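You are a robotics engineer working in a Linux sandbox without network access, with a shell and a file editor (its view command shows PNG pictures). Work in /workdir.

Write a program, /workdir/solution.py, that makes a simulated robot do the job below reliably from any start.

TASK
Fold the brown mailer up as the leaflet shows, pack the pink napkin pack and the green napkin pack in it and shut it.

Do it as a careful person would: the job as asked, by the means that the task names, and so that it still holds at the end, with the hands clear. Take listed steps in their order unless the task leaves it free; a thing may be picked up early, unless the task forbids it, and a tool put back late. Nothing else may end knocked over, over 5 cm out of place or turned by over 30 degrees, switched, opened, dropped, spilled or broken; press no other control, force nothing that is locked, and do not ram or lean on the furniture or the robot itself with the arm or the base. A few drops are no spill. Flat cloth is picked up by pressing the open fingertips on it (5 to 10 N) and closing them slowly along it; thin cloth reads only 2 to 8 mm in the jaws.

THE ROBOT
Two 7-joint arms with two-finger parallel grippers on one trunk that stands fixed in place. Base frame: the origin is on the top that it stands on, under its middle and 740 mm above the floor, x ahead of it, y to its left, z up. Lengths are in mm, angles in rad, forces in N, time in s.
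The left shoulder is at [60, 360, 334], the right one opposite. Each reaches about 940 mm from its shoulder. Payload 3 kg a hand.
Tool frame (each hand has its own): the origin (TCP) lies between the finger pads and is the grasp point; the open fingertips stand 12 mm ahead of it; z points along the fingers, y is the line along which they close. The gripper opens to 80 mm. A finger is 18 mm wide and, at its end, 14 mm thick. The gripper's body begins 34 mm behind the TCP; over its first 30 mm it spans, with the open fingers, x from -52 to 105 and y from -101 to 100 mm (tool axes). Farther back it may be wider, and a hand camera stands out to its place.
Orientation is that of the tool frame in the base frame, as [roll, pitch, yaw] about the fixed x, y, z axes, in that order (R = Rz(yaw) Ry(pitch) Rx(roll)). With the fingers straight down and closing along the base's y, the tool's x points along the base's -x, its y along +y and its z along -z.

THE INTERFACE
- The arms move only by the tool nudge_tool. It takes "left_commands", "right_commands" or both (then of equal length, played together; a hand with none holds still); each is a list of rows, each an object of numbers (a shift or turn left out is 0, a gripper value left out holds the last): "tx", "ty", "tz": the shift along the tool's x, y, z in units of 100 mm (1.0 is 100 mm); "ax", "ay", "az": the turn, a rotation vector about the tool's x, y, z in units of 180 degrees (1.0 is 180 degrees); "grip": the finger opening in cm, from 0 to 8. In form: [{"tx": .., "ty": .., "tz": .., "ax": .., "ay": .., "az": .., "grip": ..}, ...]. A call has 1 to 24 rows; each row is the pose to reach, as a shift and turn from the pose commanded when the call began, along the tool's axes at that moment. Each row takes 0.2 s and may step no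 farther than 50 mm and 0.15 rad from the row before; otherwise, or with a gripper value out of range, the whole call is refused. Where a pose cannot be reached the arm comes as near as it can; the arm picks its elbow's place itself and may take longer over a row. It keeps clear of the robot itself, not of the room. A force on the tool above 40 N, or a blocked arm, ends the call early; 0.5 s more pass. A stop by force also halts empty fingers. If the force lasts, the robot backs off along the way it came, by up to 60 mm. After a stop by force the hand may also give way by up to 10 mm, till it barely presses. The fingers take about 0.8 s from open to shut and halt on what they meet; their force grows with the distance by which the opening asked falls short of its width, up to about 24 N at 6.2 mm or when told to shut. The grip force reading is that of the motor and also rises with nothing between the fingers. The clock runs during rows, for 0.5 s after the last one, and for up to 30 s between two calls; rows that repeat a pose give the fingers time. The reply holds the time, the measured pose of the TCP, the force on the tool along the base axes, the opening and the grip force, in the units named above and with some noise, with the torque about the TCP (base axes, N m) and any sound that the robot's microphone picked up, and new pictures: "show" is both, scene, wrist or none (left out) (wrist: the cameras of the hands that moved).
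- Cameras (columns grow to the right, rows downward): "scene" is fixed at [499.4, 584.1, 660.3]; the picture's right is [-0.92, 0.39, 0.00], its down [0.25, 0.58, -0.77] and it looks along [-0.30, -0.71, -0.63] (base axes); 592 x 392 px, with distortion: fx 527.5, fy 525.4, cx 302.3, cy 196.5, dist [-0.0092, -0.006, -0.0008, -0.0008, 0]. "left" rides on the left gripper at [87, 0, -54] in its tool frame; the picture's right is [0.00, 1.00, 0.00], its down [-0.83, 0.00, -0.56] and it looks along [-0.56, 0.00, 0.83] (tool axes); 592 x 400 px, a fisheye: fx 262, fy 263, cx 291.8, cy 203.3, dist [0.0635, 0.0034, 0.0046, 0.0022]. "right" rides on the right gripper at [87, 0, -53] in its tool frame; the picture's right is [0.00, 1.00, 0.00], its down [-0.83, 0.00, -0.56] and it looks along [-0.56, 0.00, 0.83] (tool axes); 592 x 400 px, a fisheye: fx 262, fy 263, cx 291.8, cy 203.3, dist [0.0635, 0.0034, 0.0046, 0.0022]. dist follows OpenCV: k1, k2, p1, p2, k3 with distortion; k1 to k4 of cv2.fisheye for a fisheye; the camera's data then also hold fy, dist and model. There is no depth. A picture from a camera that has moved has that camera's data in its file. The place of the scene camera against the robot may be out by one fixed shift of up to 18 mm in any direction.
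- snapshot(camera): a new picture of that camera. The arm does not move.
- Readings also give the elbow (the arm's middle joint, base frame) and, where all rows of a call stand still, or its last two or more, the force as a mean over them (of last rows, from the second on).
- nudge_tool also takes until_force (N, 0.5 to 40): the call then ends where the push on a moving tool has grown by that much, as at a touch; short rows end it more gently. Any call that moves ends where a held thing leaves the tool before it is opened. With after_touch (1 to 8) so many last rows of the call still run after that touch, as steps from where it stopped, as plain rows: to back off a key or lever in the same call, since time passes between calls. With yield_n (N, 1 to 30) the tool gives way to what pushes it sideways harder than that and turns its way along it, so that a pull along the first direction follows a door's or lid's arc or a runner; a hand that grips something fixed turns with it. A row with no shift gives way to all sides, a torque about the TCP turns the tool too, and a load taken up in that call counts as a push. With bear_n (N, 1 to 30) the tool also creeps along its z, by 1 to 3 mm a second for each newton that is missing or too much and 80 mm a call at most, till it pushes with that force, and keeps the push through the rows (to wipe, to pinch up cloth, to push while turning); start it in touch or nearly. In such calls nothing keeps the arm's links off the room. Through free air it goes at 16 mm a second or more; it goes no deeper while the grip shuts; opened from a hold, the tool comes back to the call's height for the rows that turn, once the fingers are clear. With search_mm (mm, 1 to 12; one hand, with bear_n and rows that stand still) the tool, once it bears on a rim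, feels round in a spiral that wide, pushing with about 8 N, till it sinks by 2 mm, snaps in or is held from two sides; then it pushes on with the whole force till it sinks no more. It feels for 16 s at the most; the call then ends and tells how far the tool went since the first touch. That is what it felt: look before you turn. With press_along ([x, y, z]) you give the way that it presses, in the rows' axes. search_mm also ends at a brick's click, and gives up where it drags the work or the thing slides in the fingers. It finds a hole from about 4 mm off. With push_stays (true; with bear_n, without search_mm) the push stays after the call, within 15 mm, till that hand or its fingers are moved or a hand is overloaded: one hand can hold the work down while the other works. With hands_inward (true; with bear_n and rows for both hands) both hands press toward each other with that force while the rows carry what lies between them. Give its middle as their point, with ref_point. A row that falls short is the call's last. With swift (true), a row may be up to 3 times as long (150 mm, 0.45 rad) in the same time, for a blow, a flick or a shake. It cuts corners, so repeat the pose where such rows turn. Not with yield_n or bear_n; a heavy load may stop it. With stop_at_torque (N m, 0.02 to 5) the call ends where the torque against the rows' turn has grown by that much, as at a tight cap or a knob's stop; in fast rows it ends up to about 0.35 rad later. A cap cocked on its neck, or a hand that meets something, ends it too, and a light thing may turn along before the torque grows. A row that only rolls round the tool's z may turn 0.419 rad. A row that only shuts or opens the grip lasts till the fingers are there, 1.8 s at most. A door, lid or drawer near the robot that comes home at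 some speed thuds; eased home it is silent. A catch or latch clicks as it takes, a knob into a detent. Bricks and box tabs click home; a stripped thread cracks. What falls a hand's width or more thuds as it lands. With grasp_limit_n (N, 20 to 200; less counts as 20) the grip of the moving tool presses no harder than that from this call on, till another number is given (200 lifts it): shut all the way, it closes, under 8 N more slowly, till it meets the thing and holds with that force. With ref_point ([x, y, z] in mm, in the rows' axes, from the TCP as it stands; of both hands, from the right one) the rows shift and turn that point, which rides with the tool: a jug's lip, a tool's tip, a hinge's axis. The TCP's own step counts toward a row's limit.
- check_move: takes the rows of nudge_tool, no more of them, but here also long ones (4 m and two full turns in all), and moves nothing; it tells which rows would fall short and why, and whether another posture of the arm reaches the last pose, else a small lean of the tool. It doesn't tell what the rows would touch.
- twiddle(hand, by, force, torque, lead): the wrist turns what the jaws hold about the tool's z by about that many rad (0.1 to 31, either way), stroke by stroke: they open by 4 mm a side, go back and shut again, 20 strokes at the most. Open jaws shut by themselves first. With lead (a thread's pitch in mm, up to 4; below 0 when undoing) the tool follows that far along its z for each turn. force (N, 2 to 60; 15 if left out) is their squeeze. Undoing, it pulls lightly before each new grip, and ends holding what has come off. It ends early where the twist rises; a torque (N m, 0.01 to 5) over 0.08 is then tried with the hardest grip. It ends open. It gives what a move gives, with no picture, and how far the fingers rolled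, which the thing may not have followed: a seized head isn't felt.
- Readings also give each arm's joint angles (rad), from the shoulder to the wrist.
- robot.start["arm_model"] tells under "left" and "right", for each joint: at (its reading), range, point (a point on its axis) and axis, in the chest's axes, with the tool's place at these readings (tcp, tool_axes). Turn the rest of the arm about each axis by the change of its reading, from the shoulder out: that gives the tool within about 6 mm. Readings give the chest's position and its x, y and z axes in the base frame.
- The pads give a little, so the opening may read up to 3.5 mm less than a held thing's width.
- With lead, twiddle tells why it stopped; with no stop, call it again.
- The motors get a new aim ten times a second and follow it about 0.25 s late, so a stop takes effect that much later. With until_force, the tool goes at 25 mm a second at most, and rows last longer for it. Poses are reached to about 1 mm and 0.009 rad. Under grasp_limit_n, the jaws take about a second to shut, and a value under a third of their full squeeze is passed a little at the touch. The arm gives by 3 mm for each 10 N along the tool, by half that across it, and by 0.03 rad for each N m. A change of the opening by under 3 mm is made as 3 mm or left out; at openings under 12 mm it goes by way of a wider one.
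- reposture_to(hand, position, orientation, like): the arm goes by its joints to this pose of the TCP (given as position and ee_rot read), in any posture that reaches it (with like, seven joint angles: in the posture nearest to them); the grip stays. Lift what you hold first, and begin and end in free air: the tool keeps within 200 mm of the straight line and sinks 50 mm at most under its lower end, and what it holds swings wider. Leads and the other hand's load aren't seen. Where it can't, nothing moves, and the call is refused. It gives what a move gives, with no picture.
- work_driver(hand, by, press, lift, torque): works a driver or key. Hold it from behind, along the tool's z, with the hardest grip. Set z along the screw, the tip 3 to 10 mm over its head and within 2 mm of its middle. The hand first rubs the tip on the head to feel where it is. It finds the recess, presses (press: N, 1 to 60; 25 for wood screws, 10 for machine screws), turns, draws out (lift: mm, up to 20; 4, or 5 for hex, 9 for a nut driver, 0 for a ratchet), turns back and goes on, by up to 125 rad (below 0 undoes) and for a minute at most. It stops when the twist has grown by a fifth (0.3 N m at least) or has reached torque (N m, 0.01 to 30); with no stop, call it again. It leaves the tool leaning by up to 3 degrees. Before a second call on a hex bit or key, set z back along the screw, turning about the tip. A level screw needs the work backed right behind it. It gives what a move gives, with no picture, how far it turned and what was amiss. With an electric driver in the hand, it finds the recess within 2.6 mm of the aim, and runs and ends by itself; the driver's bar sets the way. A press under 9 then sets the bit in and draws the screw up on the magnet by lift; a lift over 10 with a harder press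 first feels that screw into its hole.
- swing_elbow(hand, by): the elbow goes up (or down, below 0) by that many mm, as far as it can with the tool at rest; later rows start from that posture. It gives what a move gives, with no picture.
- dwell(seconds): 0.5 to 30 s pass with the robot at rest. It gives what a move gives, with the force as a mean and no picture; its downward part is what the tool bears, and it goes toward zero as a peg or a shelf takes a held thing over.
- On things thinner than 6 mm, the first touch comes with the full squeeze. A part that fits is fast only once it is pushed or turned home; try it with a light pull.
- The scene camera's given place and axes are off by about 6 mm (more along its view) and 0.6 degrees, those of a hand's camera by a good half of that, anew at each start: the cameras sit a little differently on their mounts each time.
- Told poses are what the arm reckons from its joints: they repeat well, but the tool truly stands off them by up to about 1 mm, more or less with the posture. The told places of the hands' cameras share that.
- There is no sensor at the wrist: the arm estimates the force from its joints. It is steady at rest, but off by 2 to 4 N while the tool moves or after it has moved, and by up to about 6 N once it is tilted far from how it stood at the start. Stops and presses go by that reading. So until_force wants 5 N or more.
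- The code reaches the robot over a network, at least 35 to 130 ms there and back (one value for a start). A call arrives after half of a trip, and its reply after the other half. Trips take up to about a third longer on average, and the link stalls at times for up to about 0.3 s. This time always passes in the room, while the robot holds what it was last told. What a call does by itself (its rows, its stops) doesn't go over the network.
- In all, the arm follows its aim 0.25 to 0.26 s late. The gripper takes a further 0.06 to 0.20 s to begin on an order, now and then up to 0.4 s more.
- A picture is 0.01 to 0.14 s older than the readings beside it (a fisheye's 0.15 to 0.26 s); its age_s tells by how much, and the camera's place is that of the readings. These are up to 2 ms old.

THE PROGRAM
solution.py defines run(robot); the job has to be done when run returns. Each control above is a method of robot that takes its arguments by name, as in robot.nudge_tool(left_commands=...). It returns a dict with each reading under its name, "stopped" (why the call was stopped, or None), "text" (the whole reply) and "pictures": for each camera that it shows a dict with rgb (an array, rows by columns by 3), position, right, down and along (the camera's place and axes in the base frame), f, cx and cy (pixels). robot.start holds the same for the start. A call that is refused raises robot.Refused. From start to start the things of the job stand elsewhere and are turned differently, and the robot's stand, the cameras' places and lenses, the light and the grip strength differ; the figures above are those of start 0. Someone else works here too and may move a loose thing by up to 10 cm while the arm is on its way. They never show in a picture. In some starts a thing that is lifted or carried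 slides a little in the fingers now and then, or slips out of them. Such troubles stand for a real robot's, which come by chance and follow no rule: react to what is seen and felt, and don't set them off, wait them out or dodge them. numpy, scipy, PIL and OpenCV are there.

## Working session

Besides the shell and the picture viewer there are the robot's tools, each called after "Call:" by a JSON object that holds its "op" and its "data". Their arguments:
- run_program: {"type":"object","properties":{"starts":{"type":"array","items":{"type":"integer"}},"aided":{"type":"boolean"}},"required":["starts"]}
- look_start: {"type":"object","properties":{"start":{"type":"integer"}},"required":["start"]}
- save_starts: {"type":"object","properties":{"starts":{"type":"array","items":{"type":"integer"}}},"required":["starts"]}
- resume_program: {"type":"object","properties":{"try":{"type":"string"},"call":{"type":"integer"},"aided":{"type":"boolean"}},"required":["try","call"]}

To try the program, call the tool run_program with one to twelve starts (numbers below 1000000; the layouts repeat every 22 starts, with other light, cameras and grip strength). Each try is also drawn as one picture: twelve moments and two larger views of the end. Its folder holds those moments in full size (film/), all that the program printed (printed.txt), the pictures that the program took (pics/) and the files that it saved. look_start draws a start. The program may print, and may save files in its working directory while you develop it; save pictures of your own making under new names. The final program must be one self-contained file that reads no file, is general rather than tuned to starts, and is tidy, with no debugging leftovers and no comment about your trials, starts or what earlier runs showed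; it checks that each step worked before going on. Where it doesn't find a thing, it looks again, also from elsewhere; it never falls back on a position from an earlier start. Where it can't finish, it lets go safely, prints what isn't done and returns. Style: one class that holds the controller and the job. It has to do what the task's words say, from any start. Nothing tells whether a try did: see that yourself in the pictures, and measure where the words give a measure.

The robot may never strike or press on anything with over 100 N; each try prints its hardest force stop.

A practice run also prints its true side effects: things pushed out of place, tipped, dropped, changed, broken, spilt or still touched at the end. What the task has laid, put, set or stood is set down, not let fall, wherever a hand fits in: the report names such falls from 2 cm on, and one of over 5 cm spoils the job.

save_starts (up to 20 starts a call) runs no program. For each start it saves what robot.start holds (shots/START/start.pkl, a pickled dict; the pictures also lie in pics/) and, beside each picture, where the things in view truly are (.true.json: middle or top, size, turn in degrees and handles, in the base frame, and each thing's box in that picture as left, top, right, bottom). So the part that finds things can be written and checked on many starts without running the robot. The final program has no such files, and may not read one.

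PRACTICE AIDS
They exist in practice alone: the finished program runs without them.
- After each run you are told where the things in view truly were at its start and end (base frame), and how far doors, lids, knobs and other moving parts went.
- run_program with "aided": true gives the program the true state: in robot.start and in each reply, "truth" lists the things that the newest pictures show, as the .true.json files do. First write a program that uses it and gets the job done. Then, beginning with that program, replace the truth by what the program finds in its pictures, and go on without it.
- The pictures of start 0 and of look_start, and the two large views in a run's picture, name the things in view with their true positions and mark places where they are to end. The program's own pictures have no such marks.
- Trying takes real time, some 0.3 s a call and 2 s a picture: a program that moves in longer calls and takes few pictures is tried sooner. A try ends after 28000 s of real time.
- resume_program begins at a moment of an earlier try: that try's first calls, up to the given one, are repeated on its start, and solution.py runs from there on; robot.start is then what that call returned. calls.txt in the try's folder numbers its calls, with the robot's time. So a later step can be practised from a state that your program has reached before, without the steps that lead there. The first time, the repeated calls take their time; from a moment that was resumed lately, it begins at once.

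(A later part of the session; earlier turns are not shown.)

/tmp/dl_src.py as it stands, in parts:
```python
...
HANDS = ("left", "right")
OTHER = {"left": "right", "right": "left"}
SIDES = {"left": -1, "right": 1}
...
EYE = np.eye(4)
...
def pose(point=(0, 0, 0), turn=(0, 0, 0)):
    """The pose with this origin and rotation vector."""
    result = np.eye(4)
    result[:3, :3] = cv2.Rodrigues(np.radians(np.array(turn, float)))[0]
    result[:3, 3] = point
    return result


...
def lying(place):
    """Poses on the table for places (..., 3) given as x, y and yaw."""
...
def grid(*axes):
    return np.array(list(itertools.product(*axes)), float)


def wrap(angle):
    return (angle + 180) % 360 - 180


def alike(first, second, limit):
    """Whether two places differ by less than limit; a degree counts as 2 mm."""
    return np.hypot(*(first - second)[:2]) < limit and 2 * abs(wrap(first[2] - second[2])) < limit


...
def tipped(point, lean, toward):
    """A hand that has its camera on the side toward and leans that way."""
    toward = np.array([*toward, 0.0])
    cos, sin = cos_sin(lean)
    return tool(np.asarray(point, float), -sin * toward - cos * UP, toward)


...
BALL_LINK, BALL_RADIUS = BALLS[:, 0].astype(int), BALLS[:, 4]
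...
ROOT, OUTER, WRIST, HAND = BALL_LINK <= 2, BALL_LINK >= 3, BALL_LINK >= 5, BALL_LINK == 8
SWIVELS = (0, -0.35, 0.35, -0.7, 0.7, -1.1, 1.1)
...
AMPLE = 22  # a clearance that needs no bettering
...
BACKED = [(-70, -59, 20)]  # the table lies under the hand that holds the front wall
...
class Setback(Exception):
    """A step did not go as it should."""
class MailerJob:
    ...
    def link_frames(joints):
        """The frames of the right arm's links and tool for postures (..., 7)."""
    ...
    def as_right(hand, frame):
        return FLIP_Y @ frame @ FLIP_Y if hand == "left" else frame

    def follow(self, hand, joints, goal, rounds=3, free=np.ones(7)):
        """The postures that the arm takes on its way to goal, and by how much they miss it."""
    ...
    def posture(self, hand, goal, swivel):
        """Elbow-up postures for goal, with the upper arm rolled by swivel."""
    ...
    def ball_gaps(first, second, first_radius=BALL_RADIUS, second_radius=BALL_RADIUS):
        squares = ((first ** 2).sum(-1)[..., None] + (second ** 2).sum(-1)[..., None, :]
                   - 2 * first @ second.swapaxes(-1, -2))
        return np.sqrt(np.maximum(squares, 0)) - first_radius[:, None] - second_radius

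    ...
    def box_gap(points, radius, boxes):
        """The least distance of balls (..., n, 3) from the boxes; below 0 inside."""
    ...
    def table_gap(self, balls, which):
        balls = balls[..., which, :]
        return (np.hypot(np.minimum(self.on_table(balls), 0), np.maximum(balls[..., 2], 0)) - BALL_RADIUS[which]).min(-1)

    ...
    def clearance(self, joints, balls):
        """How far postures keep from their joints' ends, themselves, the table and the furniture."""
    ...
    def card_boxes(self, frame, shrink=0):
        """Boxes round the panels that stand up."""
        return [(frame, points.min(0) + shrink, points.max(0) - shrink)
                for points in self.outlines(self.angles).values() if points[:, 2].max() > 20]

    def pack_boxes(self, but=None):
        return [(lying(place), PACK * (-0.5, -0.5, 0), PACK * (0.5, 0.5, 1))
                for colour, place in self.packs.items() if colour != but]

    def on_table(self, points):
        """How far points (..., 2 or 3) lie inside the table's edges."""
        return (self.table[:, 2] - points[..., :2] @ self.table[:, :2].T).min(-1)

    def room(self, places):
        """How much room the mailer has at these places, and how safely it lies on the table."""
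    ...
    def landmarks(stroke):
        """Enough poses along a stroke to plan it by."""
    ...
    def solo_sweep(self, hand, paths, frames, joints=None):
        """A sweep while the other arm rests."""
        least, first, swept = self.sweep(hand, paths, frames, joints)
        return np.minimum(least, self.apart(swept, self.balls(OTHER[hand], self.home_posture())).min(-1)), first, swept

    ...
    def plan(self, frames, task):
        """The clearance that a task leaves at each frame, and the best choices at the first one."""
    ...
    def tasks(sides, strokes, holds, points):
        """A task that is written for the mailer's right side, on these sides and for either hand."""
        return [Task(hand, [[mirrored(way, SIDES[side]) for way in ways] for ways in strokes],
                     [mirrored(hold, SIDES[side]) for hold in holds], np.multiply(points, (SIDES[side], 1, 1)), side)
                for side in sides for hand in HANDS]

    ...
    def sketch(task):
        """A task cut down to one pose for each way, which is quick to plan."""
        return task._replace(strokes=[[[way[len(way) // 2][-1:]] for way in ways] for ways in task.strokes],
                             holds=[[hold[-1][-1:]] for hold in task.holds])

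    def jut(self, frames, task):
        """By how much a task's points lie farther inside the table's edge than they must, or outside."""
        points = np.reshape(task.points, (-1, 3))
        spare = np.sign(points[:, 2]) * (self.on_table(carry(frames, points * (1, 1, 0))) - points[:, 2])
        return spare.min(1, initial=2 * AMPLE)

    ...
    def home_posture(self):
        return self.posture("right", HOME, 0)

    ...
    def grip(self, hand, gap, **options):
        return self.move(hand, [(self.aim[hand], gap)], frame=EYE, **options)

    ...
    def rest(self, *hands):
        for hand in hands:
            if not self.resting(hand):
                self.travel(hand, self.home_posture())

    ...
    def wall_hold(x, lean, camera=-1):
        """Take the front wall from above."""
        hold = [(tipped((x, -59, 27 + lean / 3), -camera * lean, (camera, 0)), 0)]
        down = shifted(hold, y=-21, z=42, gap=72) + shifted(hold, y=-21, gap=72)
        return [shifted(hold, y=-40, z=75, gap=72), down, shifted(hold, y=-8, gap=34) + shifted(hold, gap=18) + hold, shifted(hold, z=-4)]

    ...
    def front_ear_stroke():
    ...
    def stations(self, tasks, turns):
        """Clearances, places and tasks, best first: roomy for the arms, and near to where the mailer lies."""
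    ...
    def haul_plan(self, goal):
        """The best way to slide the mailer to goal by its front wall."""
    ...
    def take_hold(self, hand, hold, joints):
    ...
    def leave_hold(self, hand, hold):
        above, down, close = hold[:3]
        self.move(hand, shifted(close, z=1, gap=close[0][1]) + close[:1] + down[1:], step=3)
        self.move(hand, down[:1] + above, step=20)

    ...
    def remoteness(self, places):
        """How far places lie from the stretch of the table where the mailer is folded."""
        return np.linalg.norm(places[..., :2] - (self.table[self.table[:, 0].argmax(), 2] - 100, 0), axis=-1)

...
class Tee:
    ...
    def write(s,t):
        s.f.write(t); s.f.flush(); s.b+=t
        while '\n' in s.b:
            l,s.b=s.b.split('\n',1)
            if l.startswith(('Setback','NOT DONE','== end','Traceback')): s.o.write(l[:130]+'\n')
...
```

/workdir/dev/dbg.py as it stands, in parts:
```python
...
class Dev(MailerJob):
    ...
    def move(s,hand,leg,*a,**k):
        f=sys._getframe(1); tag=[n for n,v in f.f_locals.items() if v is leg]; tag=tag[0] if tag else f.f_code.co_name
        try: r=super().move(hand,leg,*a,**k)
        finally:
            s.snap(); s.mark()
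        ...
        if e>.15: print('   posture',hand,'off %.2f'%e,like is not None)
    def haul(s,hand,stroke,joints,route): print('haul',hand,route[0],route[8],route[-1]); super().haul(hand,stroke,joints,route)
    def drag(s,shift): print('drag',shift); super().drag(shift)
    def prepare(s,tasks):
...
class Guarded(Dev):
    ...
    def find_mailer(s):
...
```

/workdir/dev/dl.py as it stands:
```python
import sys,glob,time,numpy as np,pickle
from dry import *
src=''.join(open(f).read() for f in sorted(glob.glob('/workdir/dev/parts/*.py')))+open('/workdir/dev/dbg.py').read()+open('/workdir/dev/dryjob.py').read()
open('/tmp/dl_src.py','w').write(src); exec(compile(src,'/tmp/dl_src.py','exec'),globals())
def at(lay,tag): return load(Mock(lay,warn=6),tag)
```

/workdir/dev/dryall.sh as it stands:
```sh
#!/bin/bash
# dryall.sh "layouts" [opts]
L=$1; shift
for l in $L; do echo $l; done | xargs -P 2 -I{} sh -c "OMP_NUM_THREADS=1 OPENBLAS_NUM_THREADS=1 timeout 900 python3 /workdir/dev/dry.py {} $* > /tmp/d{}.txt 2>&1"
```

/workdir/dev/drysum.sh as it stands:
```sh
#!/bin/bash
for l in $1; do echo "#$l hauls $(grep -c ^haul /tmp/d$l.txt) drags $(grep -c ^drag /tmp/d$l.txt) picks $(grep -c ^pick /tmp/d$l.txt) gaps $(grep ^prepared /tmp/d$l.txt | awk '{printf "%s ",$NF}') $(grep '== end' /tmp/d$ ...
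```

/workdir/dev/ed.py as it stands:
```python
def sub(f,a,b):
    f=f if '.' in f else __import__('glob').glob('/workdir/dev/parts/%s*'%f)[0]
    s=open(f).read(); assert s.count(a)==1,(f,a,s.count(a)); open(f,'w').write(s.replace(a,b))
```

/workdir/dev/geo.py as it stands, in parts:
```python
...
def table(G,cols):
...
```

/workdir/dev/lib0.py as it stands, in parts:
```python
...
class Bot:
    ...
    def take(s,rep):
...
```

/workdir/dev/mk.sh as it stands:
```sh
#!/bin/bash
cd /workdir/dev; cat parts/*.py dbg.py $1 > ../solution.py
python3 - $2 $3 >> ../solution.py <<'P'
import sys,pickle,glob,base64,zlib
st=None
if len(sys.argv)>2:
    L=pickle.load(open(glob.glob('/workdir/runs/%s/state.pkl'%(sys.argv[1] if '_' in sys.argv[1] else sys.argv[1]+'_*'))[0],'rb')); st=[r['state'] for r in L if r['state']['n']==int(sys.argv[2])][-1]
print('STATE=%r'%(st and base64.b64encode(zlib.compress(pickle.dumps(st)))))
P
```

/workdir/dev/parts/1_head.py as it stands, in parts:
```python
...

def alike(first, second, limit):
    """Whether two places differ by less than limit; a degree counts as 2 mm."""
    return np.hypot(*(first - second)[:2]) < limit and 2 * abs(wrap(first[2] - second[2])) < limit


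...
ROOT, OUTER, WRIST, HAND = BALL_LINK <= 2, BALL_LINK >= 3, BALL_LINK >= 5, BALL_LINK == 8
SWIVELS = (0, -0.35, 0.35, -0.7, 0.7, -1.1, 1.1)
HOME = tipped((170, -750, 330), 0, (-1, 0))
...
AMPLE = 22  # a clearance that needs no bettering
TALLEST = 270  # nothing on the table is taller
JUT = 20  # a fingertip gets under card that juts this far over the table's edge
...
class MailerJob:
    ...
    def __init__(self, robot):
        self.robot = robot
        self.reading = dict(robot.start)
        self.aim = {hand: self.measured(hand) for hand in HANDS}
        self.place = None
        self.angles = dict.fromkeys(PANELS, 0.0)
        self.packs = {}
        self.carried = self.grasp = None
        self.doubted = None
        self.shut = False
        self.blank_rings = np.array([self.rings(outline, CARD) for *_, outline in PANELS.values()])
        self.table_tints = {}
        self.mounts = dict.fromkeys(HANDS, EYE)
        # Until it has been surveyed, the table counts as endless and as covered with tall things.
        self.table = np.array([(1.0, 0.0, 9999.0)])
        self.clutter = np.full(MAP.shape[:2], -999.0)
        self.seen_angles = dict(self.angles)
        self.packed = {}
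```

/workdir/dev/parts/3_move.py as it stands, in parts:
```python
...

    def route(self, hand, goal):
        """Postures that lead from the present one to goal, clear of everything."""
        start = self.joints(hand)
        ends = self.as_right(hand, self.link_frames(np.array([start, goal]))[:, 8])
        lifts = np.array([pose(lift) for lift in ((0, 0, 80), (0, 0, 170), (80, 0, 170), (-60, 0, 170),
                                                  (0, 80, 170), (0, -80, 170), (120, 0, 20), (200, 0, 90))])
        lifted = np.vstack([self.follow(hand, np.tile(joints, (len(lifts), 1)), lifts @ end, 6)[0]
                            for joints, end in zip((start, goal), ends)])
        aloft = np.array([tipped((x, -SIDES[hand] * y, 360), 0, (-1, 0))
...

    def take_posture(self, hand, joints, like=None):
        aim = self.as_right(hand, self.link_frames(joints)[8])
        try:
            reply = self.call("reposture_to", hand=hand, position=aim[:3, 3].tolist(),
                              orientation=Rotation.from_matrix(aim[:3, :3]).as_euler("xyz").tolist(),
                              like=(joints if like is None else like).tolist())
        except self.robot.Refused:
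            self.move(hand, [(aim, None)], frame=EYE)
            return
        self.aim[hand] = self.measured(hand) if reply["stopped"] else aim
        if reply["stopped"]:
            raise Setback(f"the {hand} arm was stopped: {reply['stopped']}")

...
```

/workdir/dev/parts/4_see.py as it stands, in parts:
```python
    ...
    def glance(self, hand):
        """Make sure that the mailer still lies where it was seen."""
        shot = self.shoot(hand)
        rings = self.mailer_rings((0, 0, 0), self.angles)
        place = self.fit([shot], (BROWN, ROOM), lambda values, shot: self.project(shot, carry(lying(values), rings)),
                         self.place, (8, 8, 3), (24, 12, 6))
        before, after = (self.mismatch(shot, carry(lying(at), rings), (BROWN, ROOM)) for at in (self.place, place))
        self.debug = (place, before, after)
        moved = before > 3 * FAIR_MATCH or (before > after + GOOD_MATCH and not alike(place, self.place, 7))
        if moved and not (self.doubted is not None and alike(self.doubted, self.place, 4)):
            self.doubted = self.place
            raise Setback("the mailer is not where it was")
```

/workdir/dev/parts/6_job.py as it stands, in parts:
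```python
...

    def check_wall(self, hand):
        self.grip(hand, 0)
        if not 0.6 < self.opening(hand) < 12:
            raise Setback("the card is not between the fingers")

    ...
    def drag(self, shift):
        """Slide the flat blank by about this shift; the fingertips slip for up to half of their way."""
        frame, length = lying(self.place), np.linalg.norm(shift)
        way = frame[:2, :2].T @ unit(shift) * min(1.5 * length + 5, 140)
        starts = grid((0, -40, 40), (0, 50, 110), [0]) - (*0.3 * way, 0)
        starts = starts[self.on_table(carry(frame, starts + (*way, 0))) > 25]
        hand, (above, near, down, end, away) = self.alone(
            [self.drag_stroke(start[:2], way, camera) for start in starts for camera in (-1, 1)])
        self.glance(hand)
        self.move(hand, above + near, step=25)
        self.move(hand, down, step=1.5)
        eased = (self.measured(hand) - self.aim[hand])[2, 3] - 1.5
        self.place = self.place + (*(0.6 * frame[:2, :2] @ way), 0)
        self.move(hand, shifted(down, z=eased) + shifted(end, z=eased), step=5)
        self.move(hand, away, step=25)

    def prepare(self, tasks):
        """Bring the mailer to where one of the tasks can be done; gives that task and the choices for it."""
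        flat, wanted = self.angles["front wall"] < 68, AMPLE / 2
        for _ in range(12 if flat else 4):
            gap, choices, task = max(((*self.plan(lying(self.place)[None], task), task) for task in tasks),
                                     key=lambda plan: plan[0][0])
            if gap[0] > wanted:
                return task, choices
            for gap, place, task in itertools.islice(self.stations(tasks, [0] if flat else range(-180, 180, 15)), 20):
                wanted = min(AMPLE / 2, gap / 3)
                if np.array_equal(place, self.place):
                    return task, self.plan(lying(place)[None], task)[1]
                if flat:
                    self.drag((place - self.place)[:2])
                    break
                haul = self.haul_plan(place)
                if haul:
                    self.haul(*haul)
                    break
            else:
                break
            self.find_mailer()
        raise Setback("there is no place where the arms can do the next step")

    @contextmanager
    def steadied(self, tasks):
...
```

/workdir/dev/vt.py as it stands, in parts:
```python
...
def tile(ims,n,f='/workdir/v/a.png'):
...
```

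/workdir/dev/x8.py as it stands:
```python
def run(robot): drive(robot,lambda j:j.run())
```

```bash
cd /workdir/dev; python3 - <<'E'
import glob
f=glob.glob('parts/3*')[0]; s=open(f).read()
a=s.index('    def route('); b=s.index('    def take_posture')
s=s[:a]+'''    def waypoints(self, hand, start, goal):
        """Postures that a way may pass: some near its ends, and some high over the table."""
        ends = self.as_right(hand, self.link_frames(np.array([start, goal]))[:, 8])
        lifts = np.array([pose(lift) for lift in ((0, 0, 80), (0, 0, 170), (80, 0, 170), (-60, 0, 170), (0, 80, 170),
                                                  (0, -80, 170), (120, 0, 20), (200, 0, 90), (140, 0, 250))])
        lifted = [self.follow(hand, np.tile(joints, (len(lifts), 1)), lifts @ end, 6)[0]
                  for joints, end in zip((start, goal), ends)]
        aloft = np.array([tipped((x, -SIDES[hand] * y, 360), 0, (-1, 0)) for x, y in grid((330, 480), (0, 250, 500))])
        high = np.vstack([self.posture(hand, aloft, swivel) for swivel in {0, round(goal[2]), round(start[2])}]
                         + [self.home_posture()])
        rolled = [np.append(joints[:6], roll) for joints in high for roll in (start[6], goal[6])]
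        return np.vstack([*lifted, rolled])

    def route(self, hand, goal):
        """Postures that lead from the present one to goal, clear of everything."""
        start = self.joints(hand)
        boxes = self.pack_boxes(self.carried) + ([] if self.place is None else self.card_boxes(lying(self.place)))
        other = self.balls(OTHER[hand], self.joints(OTHER[hand]))

        def gaps(joints):
            balls = self.balls(hand, joints)
            return np.stack([self.clearance(joints, balls), self.ball_gaps(balls, other).min((-1, -2)),
                             self.box_gap(balls[:, OUTER], BALL_RADIUS[OUTER] + 45 * bool(self.carried), boxes),
                             self.table_gap(balls, HAND) - 10], -1), balls[:, HAND].mean(1)

        def grade(joints):
            """How many of the demands postures fail; near the way's tight ends, less is asked of them."""
            found, points = gaps(joints)
            away = np.linalg.norm(points[:, None] - end_points, axis=-1)
            expected = (end_gaps + 0.12 * away[..., None]).min(1)
            return sum((found < np.minimum(expected - give, wanted)).any(1) for wanted, give in DEMANDS)

        end_gaps, end_points = gaps(np.array([start, goal]))
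        nodes = np.vstack([start, goal, self.waypoints(hand, start, goal)])
        for _ in range(4):
            grades = grade(nodes)
            grades = np.maximum(grades, grades[:, None])
            length, checked = np.abs(nodes[:, None] - nodes).max(-1) + 0.8, set()
            while len(checked) < 400:
                total, before = dijkstra(length + np.take((0, 4, 12, np.inf), grades), indices=0, return_predecessors=True)
                if np.isinf(total[1]):
                    break
                way = [1]
                while way[0]:
                    way.insert(0, before[way[0]])
                pair = next((pair for pair in list(zip(way, way[1:]))[::-1] if pair not in checked), None)
                if not pair:
                    return nodes[way]
                checked.add(pair)
                grades[pair] = grade(np.linspace(*nodes[list(pair)], int(length[pair] * 24) - 16)).max()
            more = np.repeat([start, goal], 60, 0) + self.chance.normal(0, 0.3, (120, 7))
            nodes = np.vstack([nodes, more[grade(more) < 2]])
        raise Setback(f"the {hand} arm finds no free way")

'''+s[b:]
open(f,'w').write(s)
from ed import sub
sub('1','TALLEST = 270','DEMANDS = (33, 2), (15, 6), (5, 12)  # clearances that a way should keep, and how much less at its ends\nTALLEST = 270')
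sub('1','        self.shut = False\n','        self.shut = False\n        self.chance = np.random.default_rng(0)\n')
E
grep -n "haul" -A0 /tmp/d8.txt | head -3; timeout 570 ./dryall.sh "3 8"; ./drysum.sh "3 8" 2>/dev/null; grep -h "^haul\|^prepared\|^==" /tmp/d8.txt | cut -c1-120
```

```text
10:haul right [231.9 122.4  69. ] [223.5 121.2 166.5] [215. 120. 264.]
--
13:haul right [216.2 120.3 264.7] [245.6 100.1 317.2] [275.   80.  369.7]
#3 hauls 1 drags 2 picks 1 gaps 13 17   call 130 t289 cpu517
Setback (folding the ears): there is no place where the arms can do the next step.
NOT DONE folding the ears did not work
#8 hauls 7 drags 2 picks 1 gaps 26 19 12 26 17 19 23 16   call 354 t782 cpu414
      !! {'right_l6_0|tuck flap': -4.0}
      !! {'left_l2_0|right_l6_0': 5.0}
Setback (rolling the side walls): there is no place where the arms can do the next step.
NOT DONE rolling the side walls did not work
== laying the green pack aside: call 19 t40 cpu1
== laying the pink pack aside: call 19 t40 cpu1
== raising the front wall: call 38 t69 cpu2
prepared left side right [231.  122.6  69. ] hold [1] cpu4 gap 26
== raising the back wall: call 86 t169 cpu5
haul right [231.9 122.4  69. ] [223.5 121.2 166.5] [215. 120. 264.]
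prepared left side left [215.4 120.1 264.5] hold [0] cpu10 gap 19
== folding the ears: call 129 t282 cpu16
haul right [216.2 120.3 264.7] [245.6 100.1 317.2] [275.   80.  369.7]
prepared right side right [275.3  81.5 369.6] hold [0] cpu13 gap 12
haul right [275.6  80.6 368.6] [230.3  80.3 406.1] [185.   80.  443.6]
prepared right side left [185.7  80.9 443.3] hold [0] cpu5 gap 26
haul right [187.9  79.4 443.3] [216.5  79.7 420.8] [245.   80.  398.3]
prepared left side right [244.8  81.5 398.9] hold [2] cpu43 gap 17
haul right [245.   81.9 398.6] [260.  181.  286.1] [275.  100.  173.6]
prepared left side left [273.   99.7 173.6] hold [2] cpu7 gap 19
== rolling the side walls: call 280 t616 cpu89
haul left [274.2 100.9 173.5] [229.6 -29.6 158.5] [ 185.  -160.   143.5]
prepared right side left [ 184.7 -161.   142.9] hold [2] cpu5 gap 23
haul left [ 183.  -159.1  142.7] [249.  140.5 127.7] [215.  440.  112.7]
prepared right side left [214.6 438.7 113. ] hold [0] cpu39 gap 16
== end: call 354 t782 cpu414
```

```bash
cd /workdir/dev; grep -h "^haul\|^prepared\|^==" /tmp/d3.txt | cut -c1-120; cat > t12.py <<'E'
from dl import *
j=at(3,'fte'); print(j.place,j.room(j.place))
for hand,x,cam,lean in itertools.product(HANDS,(-42,42),(-1,1),(0,)):
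    st=j.wall_hold(x,lean,cam); F=lying(j.place)[None]
    print(hand,x,cam,j.solo_sweep(hand,F[:,None]@j.landmarks(st),F[:,None])[0][0])
t=time.time(); T=j.tasks(SIDES,[[j.front_ear_stroke()]],[j.wall_hold(-70,22)],BACKED)
for g,p,task in itertools.islice(j.stations(T,range(-180,180,15)),8):
    t1=time.time(); h=j.haul_plan(p); print('%.0f'%g,p,task.hand,task.side,bool(h),'t %.0f %.1f'%(t1-t,time.time()-t1))
E
python3 t12.py
```

```text
== laying the green pack aside: call 19 t39 cpu1
== laying the pink pack aside: call 19 t39 cpu1
== raising the front wall: call 41 t73 cpu5
prepared left side right [221.7  14.7  96. ] hold [0] cpu5 gap 13
== raising the back wall: call 86 t176 cpu10
haul right [222.6  14.6  96. ] [211.3  67.3 186. ] [200. 120. 276.]
prepared left side left [200.4 120.1 276.5] hold [0] cpu12 gap 17
== folding the ears: call 130 t289 cpu23
== end: call 130 t289 cpu517
[201.2 120.3 276.7] 10.015447956438038
left -42 -1 [-108.9 -103.  -103.   -89.9  -89.9  -80.   -73.2]
left -42 1 [-108.9 -103.  -103.   -89.9 -486.1  -80.  -191.2]
left 42 -1 [ -6.6  -6.6  -6.6 -12.4  -6.6 -27.7 -10.4]
left 42 1 [  -6.6   -6.6   -6.6  -88.4   -6.6 -136.2  -32.6]
right -42 -1 [ -43.7  -46.4  -36.5  -90.   -30.  -110.3  -10.3]
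right -42 1 [-43.7 -46.4 -36.5 -67.7 -30.  -42.5 -10.3]
right 42 -1 [ -58.3  -65.3  -51.7 -117.9  -43.3 -177.7  -21. ]
right 42 1 [-58.3 -65.3 -51.7 -60.8 -43.3 -57.3 -21. ]
12 [275.   80.  366.7] right right False t 9 1.8
8 [275.  100.  381.7] right right False t 13 1.6
22 [185.  100.  441.7] right left False t 15 1.8
13 [170.  160.  426.7] right left False t 17 1.7
4 [275.  120.  186.7] left left False t 21 1.8
22 [185.   60.  441.7] right left False t 25 1.6
22 [200.   60.   96.7] right left False t 27 1.6
14 [155.   60.  441.7] right left False t 28 1.6
```

```bash
cd /workdir/dev; python3 - <<'E'
import glob
from ed import sub
f=glob.glob('parts/6*')[0]; s=open(f).read()
def swap(name,nxt,new):
    global s
    a=s.index('    def %s('%name); b=s.index(nxt,a+10); s=s[:a]+new+s[b:]
swap('stations','    def check_wall','''    def places(self, step, turns):
        """Places all over the table, and how far each is from where the mailer lies."""
        places = grid(range(-40, 700, step), range(-600, 601, step * 4 // 3), turns) + (0, 0, self.place[2])
        places = np.vstack([self.place, places[self.on_table(places) > 10]])
        return places, effort(places, self.place)

    def haul_holds(self):
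        return [(hand, self.wall_hold(x, 0, camera)) for hand in HANDS for x in (-42, 42) for camera in (-1, 1)]

    def handiness(self, places):
        """The clearance with which a hand can take hold of the front wall at these places."""
        frames = lying(places)[:, None]
        return np.max([self.solo_sweep(hand, frames @ [hold[0][0][0], hold[2][-1][0]], frames)[0]
                       for hand, hold in self.haul_holds()], (0, 2))

    def stations(self, tasks, turns):
        """Clearances, places and tasks, best first: roomy for the arms, and near to where the mailer lies."""
        checks = ((1500, lambda task, places: self.room(places) + 10),
                  (300, lambda task, places: self.plan(lying(places), self.sketch(task))[0]),
                  (40, lambda task, places: self.plan(lying(places), task)[0]),
                  (10, lambda task, places: self.handiness(places) + 5))
        places, way = self.places(15, turns)
        cost = (way + self.remoteness(places)) / 100 + 5 * (way > 0)
        gaps = np.minimum([self.jut(lying(places), task) for task in tasks], AMPLE)
        passed = np.zeros(gaps.shape, int)
        passed[:, 0] = 2
        haste = 1.0  # the longer the search, the more it favours what is nearly checked
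        while gaps.max() > 0:
            haste += 0.06
            score = np.where(gaps > 0, gaps - cost + haste * passed, -999)
            which, index = np.unravel_index(score.argmax(), score.shape)
            if passed[which, index] == len(checks):
                yield gaps[which, index], places[index], tasks[which]
                gaps[which, effort(places, places[index]) < 35] = 0
                continue
            count, check = checks[passed[which, index]]
            chunk = np.flatnonzero((passed[which] == passed[which, index]) & (gaps[which] > 0))
            chunk = chunk[np.argsort(-score[which, chunk])[:count]]
            gaps[which, chunk] = np.minimum(gaps[which, chunk], check(tasks[which], places[chunk]))
            passed[which, chunk] += 1

    def haul_plan(self, start, goal):
        """The best way to slide the mailer from start to goal by its front wall, with one grip."""
        share = np.linspace(0, 1, 17)[:, None]
        routes = []
        turn = wrap(goal[2] - start[2])
        for swing in {turn, turn - 360 * np.sign(turn) * (abs(turn) > 110)}:
            straight = start + share * np.append(goal[:2] - start[:2], swing)
            routes += [straight + np.sin(np.pi * share) ** 0.7 * (*bow, 0)
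                       for bow in grid((0, -50, 50, 110, 170), (0, -90, 90, -180, 180))]
        routes = np.array(routes)
        room = self.room(routes)
        room = (room - np.minimum(room[:, [0, -1]].min(1, keepdims=True) - 15, 0)).min(1) + 5
        length = np.linalg.norm(np.diff(routes, axis=1), axis=-1).sum(1)
        keep = np.argsort(length / 60 - np.minimum(room, AMPLE))[:16]
        keep = keep[room[keep] > 0]
        frames, best = lying(routes[keep]), (-999,)
        for hand, hold in self.haul_holds() * bool(len(keep)):
            above, held = hold[0][0][0], hold[2][-1][0]
            paths = np.concatenate([frames[:, :1] @ above, frames @ held, frames[:, -1:] @ above], 1)
            least, first, _ = self.solo_sweep(hand, paths, frames[:, [0, *range(len(share)), -1]])
            gap = np.minimum(least, np.minimum(room[keep, None], AMPLE) + AMPLE / 2)
            score = gap - length[keep, None] / 60 - np.abs(SWIVELS)
            route, swivel = np.unravel_index(score.argmax(), score.shape)
            if gap[route, swivel] > 0 and score[route, swivel] > best[0]:
                best = (score[route, swivel], hand, hold, first[route, swivel], routes[keep[route]])
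        return best[1:]

    def hauls(self, goal):
        """One haul that brings the mailer to goal, or two; none if there is no such way."""
        direct = self.haul_plan(self.place, goal)
        if direct:
            return [direct]
        places, way = self.places(45, range(-180, 180, 45))
        places = places[np.argsort(np.maximum(way, effort(places, goal)) + self.remoteness(places) / 2)[:300]]
        places = places[self.room(places) > AMPLE / 2][:60]
        for midway in places[self.handiness(places) > AMPLE][:20:2] if len(places) else ():
            first = self.haul_plan(self.place, midway)
            second = first and self.haul_plan(midway, goal)
            if second:
                return [first, second]
        return []

''')
swap('prepare','    @contextmanager','''    def prepare(self, tasks):
        """Bring the mailer to where one of the tasks can be done; gives that task and the choices for it."""
        flat, wanted = self.angles["front wall"] < 68, AMPLE / 2
        for _ in range(12 if flat else 4):
            gap, choices, task = max(((*self.plan(lying(self.place)[None], task), task) for task in tasks),
                                     key=lambda plan: plan[0][0])
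            if gap[0] > wanted:
                return task, choices
            for gap, place, task in itertools.islice(self.stations(tasks, [0] if flat else range(-180, 180, 15)), 6):
                wanted = min(AMPLE / 2, gap / 3)
                if np.array_equal(place, self.place):
                    return task, self.plan(lying(place)[None], task)[1]
                if self.drag((place - self.place)[:2]) if flat else self.haul(place):
                    break
            else:
                break
            self.find_mailer()
        raise Setback("there is no place where the arms can do the next step")

''')
swap('haul','    def drag','''    def haul(self, goal):
        """Slide the mailer to goal by its front wall, if there is a way."""
        hauls = self.hauls(goal)
        for hand, hold, joints, route in hauls:
            self.rest(OTHER[hand])
            self.take_hold(hand, hold, joints)
            self.move(hand, [(frame @ hold[2][-1][0], 0) for frame in lying(route)], step=16, turn=4.5, frame=EYE)
            self.place = route[-1]
            self.leave_hold(hand, hold)
        return bool(hauls)

''')
s=s.replace('''        self.move(hand, away, step=25)

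    def prepare''','''        self.move(hand, away, step=25)
        return True

    def prepare''')
open(f,'w').write(s)
sub('1','''def alike(first, second, limit):
    """Whether two places differ by less than limit; a degree counts as 2 mm."""
    return np.hypot(*(first - second)[:2]) < limit and 2 * abs(wrap(first[2] - second[2])) < limit
''','''def effort(places, other):
    """How far places (..., 3) are from another one; a degree counts as much as a mm."""
    return np.linalg.norm((places - other)[..., :2], axis=-1) + np.abs(wrap(places[..., 2] - other[2]))
''')
sub('4','not alike(place, self.place, 7))','effort(place, self.place) > 8)')
sub('4','alike(self.doubted, self.place, 4))','effort(self.doubted, self.place) < 5)')
sub('1','SWIVELS = (0, -0.35, 0.35, -0.7, 0.7, -1.1, 1.1)','SWIVELS = (0, -0.35, 0.35, -0.7, 0.7, -1.1, 1.1, -1.5, 1.5)')
sub('dbg.py',"    def haul(s,hand,stroke,joints,route): print('haul',hand,route[0],route[8],route[-1]); super().haul(hand,stroke,joints,route)\n    def drag(s,shift): print('drag',shift); super().drag(shift)",
"    def hauls(s,goal):\n        r=super().hauls(goal)\n        for hand,_,q,route in r: print('haul',hand,route[0],route[8],route[-1])\n        if not r: print('no haul to',goal)\n        return r\n    def drag(s,shift): print('drag',shift); return super().drag(shift)")
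E
timeout 575 ./dryall.sh "3 8"; ./drysum.sh "3 8" 2>/dev/null; grep -h "haul\|^prepared" /tmp/d3.txt | cut -c1-120
```

```text
#3 hauls 12 drags 2 picks 8 gaps 13 19 14 25 20 22 25 6 23 4 15   call 589 t1244 cpu178
      !! {'right q4': 3.02}
      !! {'right_l6_0|tuck flap': -3.0}
      !! {'right_l6_0|tuck flap': -4.0, 'right q4': 3.02}
      !! {'right q4': 3.02, 'right_l6_0|tuck flap': -4.0}
#8 hauls 0 drags 0 picks 0 gaps  
prepared left side right [221.7  14.7  96. ] hold [0] cpu6 gap 13
haul left [222.6  14.6  96. ] [218.8 -52.7   6. ] [ 215. -120.  -84.]
prepared right side right [ 215.4 -119.9  -83.5] hold [0] cpu14 gap 19
haul left [ 216.2 -119.7  -83.3] [ 245.6  -99.9 -120.8] [ 275.   -80.  -158.3]
prepared left side left [ 275.3  -78.5 -158.4] hold [0] cpu12 gap 14
haul left [ 275.6  -79.4 -159.4] [ 237.8  -59.7 -219.4] [ 200.   -40.  -279.4]
prepared left side right [ 200.7  -39.1 -279.7] hold [0] cpu5 gap 25
haul right [ 202.9  -40.6 -279.7] [ 231.5  -20.3 -302.2] [ 260.     0.  -324.7]
prepared left side right [ 259.8    1.5 -324.1] hold [2] cpu5 gap 20
haul right [ 260.     1.9 -324.4] [ 260.   -99.  -444.4] [ 260.   -20.  -564.4]
prepared right side left [ 258.   -20.3 -564.4] hold [2] cpu16 gap 22
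haul left [ 259.2  -19.1 -564.5] [ 222.1  -79.6 -572. ] [ 185.  -140.  -579.5]
prepared right side left [ 184.7 -141.  -580.1] hold [2] cpu5 gap 25
haul left [ 183.  -139.1 -580.3] [ 176.5 -149.5 -565.3] [ 170.  -160.  -550.3]
prepared left side left [ 169.6 -161.3 -550. ] hold [2] cpu39 gap 6
haul left [ 167.9 -161.5 -550.3] [ 176.5 -110.7 -595.3] [ 185.   -60.  -640.3]
haul right [ 185.   -60.  -640.3] [ 192.5   10.  -655.3] [ 200.    80.  -670.3]
prepared left side right [ 200.4   79.5 -670.8] hold [1] cpu9 gap 23
haul right [ 200.4   79.9 -670.8] [ 222.7   60.  -730.8] [ 245.    40.  -790.8]
prepared right side right [ 245.3   39.4 -790.9] hold [3] cpu36 gap 4
haul right [ 244.6   39.  -791.3] [ 237.3   49.5 -768.8] [ 230.    60.  -746.3]
haul left [ 230.    60.  -746.3] [ 222.5   70.  -768.8] [ 215.    80.  -791.3]
prepared left side None [ 213.3   80.2 -791.4] hold [] cpu9 gap 15
```

```bash
cd /workdir/dev; sed -i 's/python3 \/workdir\/dev\/dry.py/python3 -u \/workdir\/dev\/dry.py/; s/timeout 900/timeout 1500/' dryall.sh
echo "def run(robot):
    Dev.GUARD=False; drive(robot,lambda j:j.run())" > x8.py; ./mk.sh x8.py; cp -r parts old/parts_048; tail -22 /tmp/d3.txt | cut -c1-130 | grep -v '!!'; nohup ./dryall.sh "8 12 16 9 10 14 21 2 1 11 13 4 5 6 7 15 17 18" > /dev/null 2>&1 &
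```

```text
prepared left side None [ 213.3   80.2 -791.4] hold [] cpu9 gap 15
pick left pink [120. 660. 330.] [-1.9 -0.2  0.6  3.   0.3  0.3 -2.2] lean 0
== packing the green pack: call 498 t1096 cpu169
pick left green [198. 529.  50.] [-0.9 -0.1  0.   2.9 -0.   0.8 -0. ] lean 25
set down [220. 620.   0.]
pick left green [220. 620.   0.] [-0.8 -0.   0.   2.8 -0.5  0.8 -0.4] lean 25
set down [220. 620.   0.]
pick left green [220. 620.   0.] [-0.8 -0.   0.   2.8 -0.5  0.8 -0.4] lean 25
set down [220. 620.   0.]
pick left green [220. 620.   0.] [-0.8 -0.   0.   2.8 -0.5  0.8 -0.4] lean 25
set down [220. 620.   0.]
pick left green [220. 620.   0.] [-0.8 -0.   0.   2.8 -0.5  0.8 -0.4] lean 25
set down [220. 620.   0.]
pick left green [220. 620.   0.] [-0.8 -0.   0.   2.8 -0.5  0.8 -0.4] lean 25
set down [220. 620.   0.]
NOT DONE packing the green pack did not work
== end: call 589 t1244 cpu178
real 186
```

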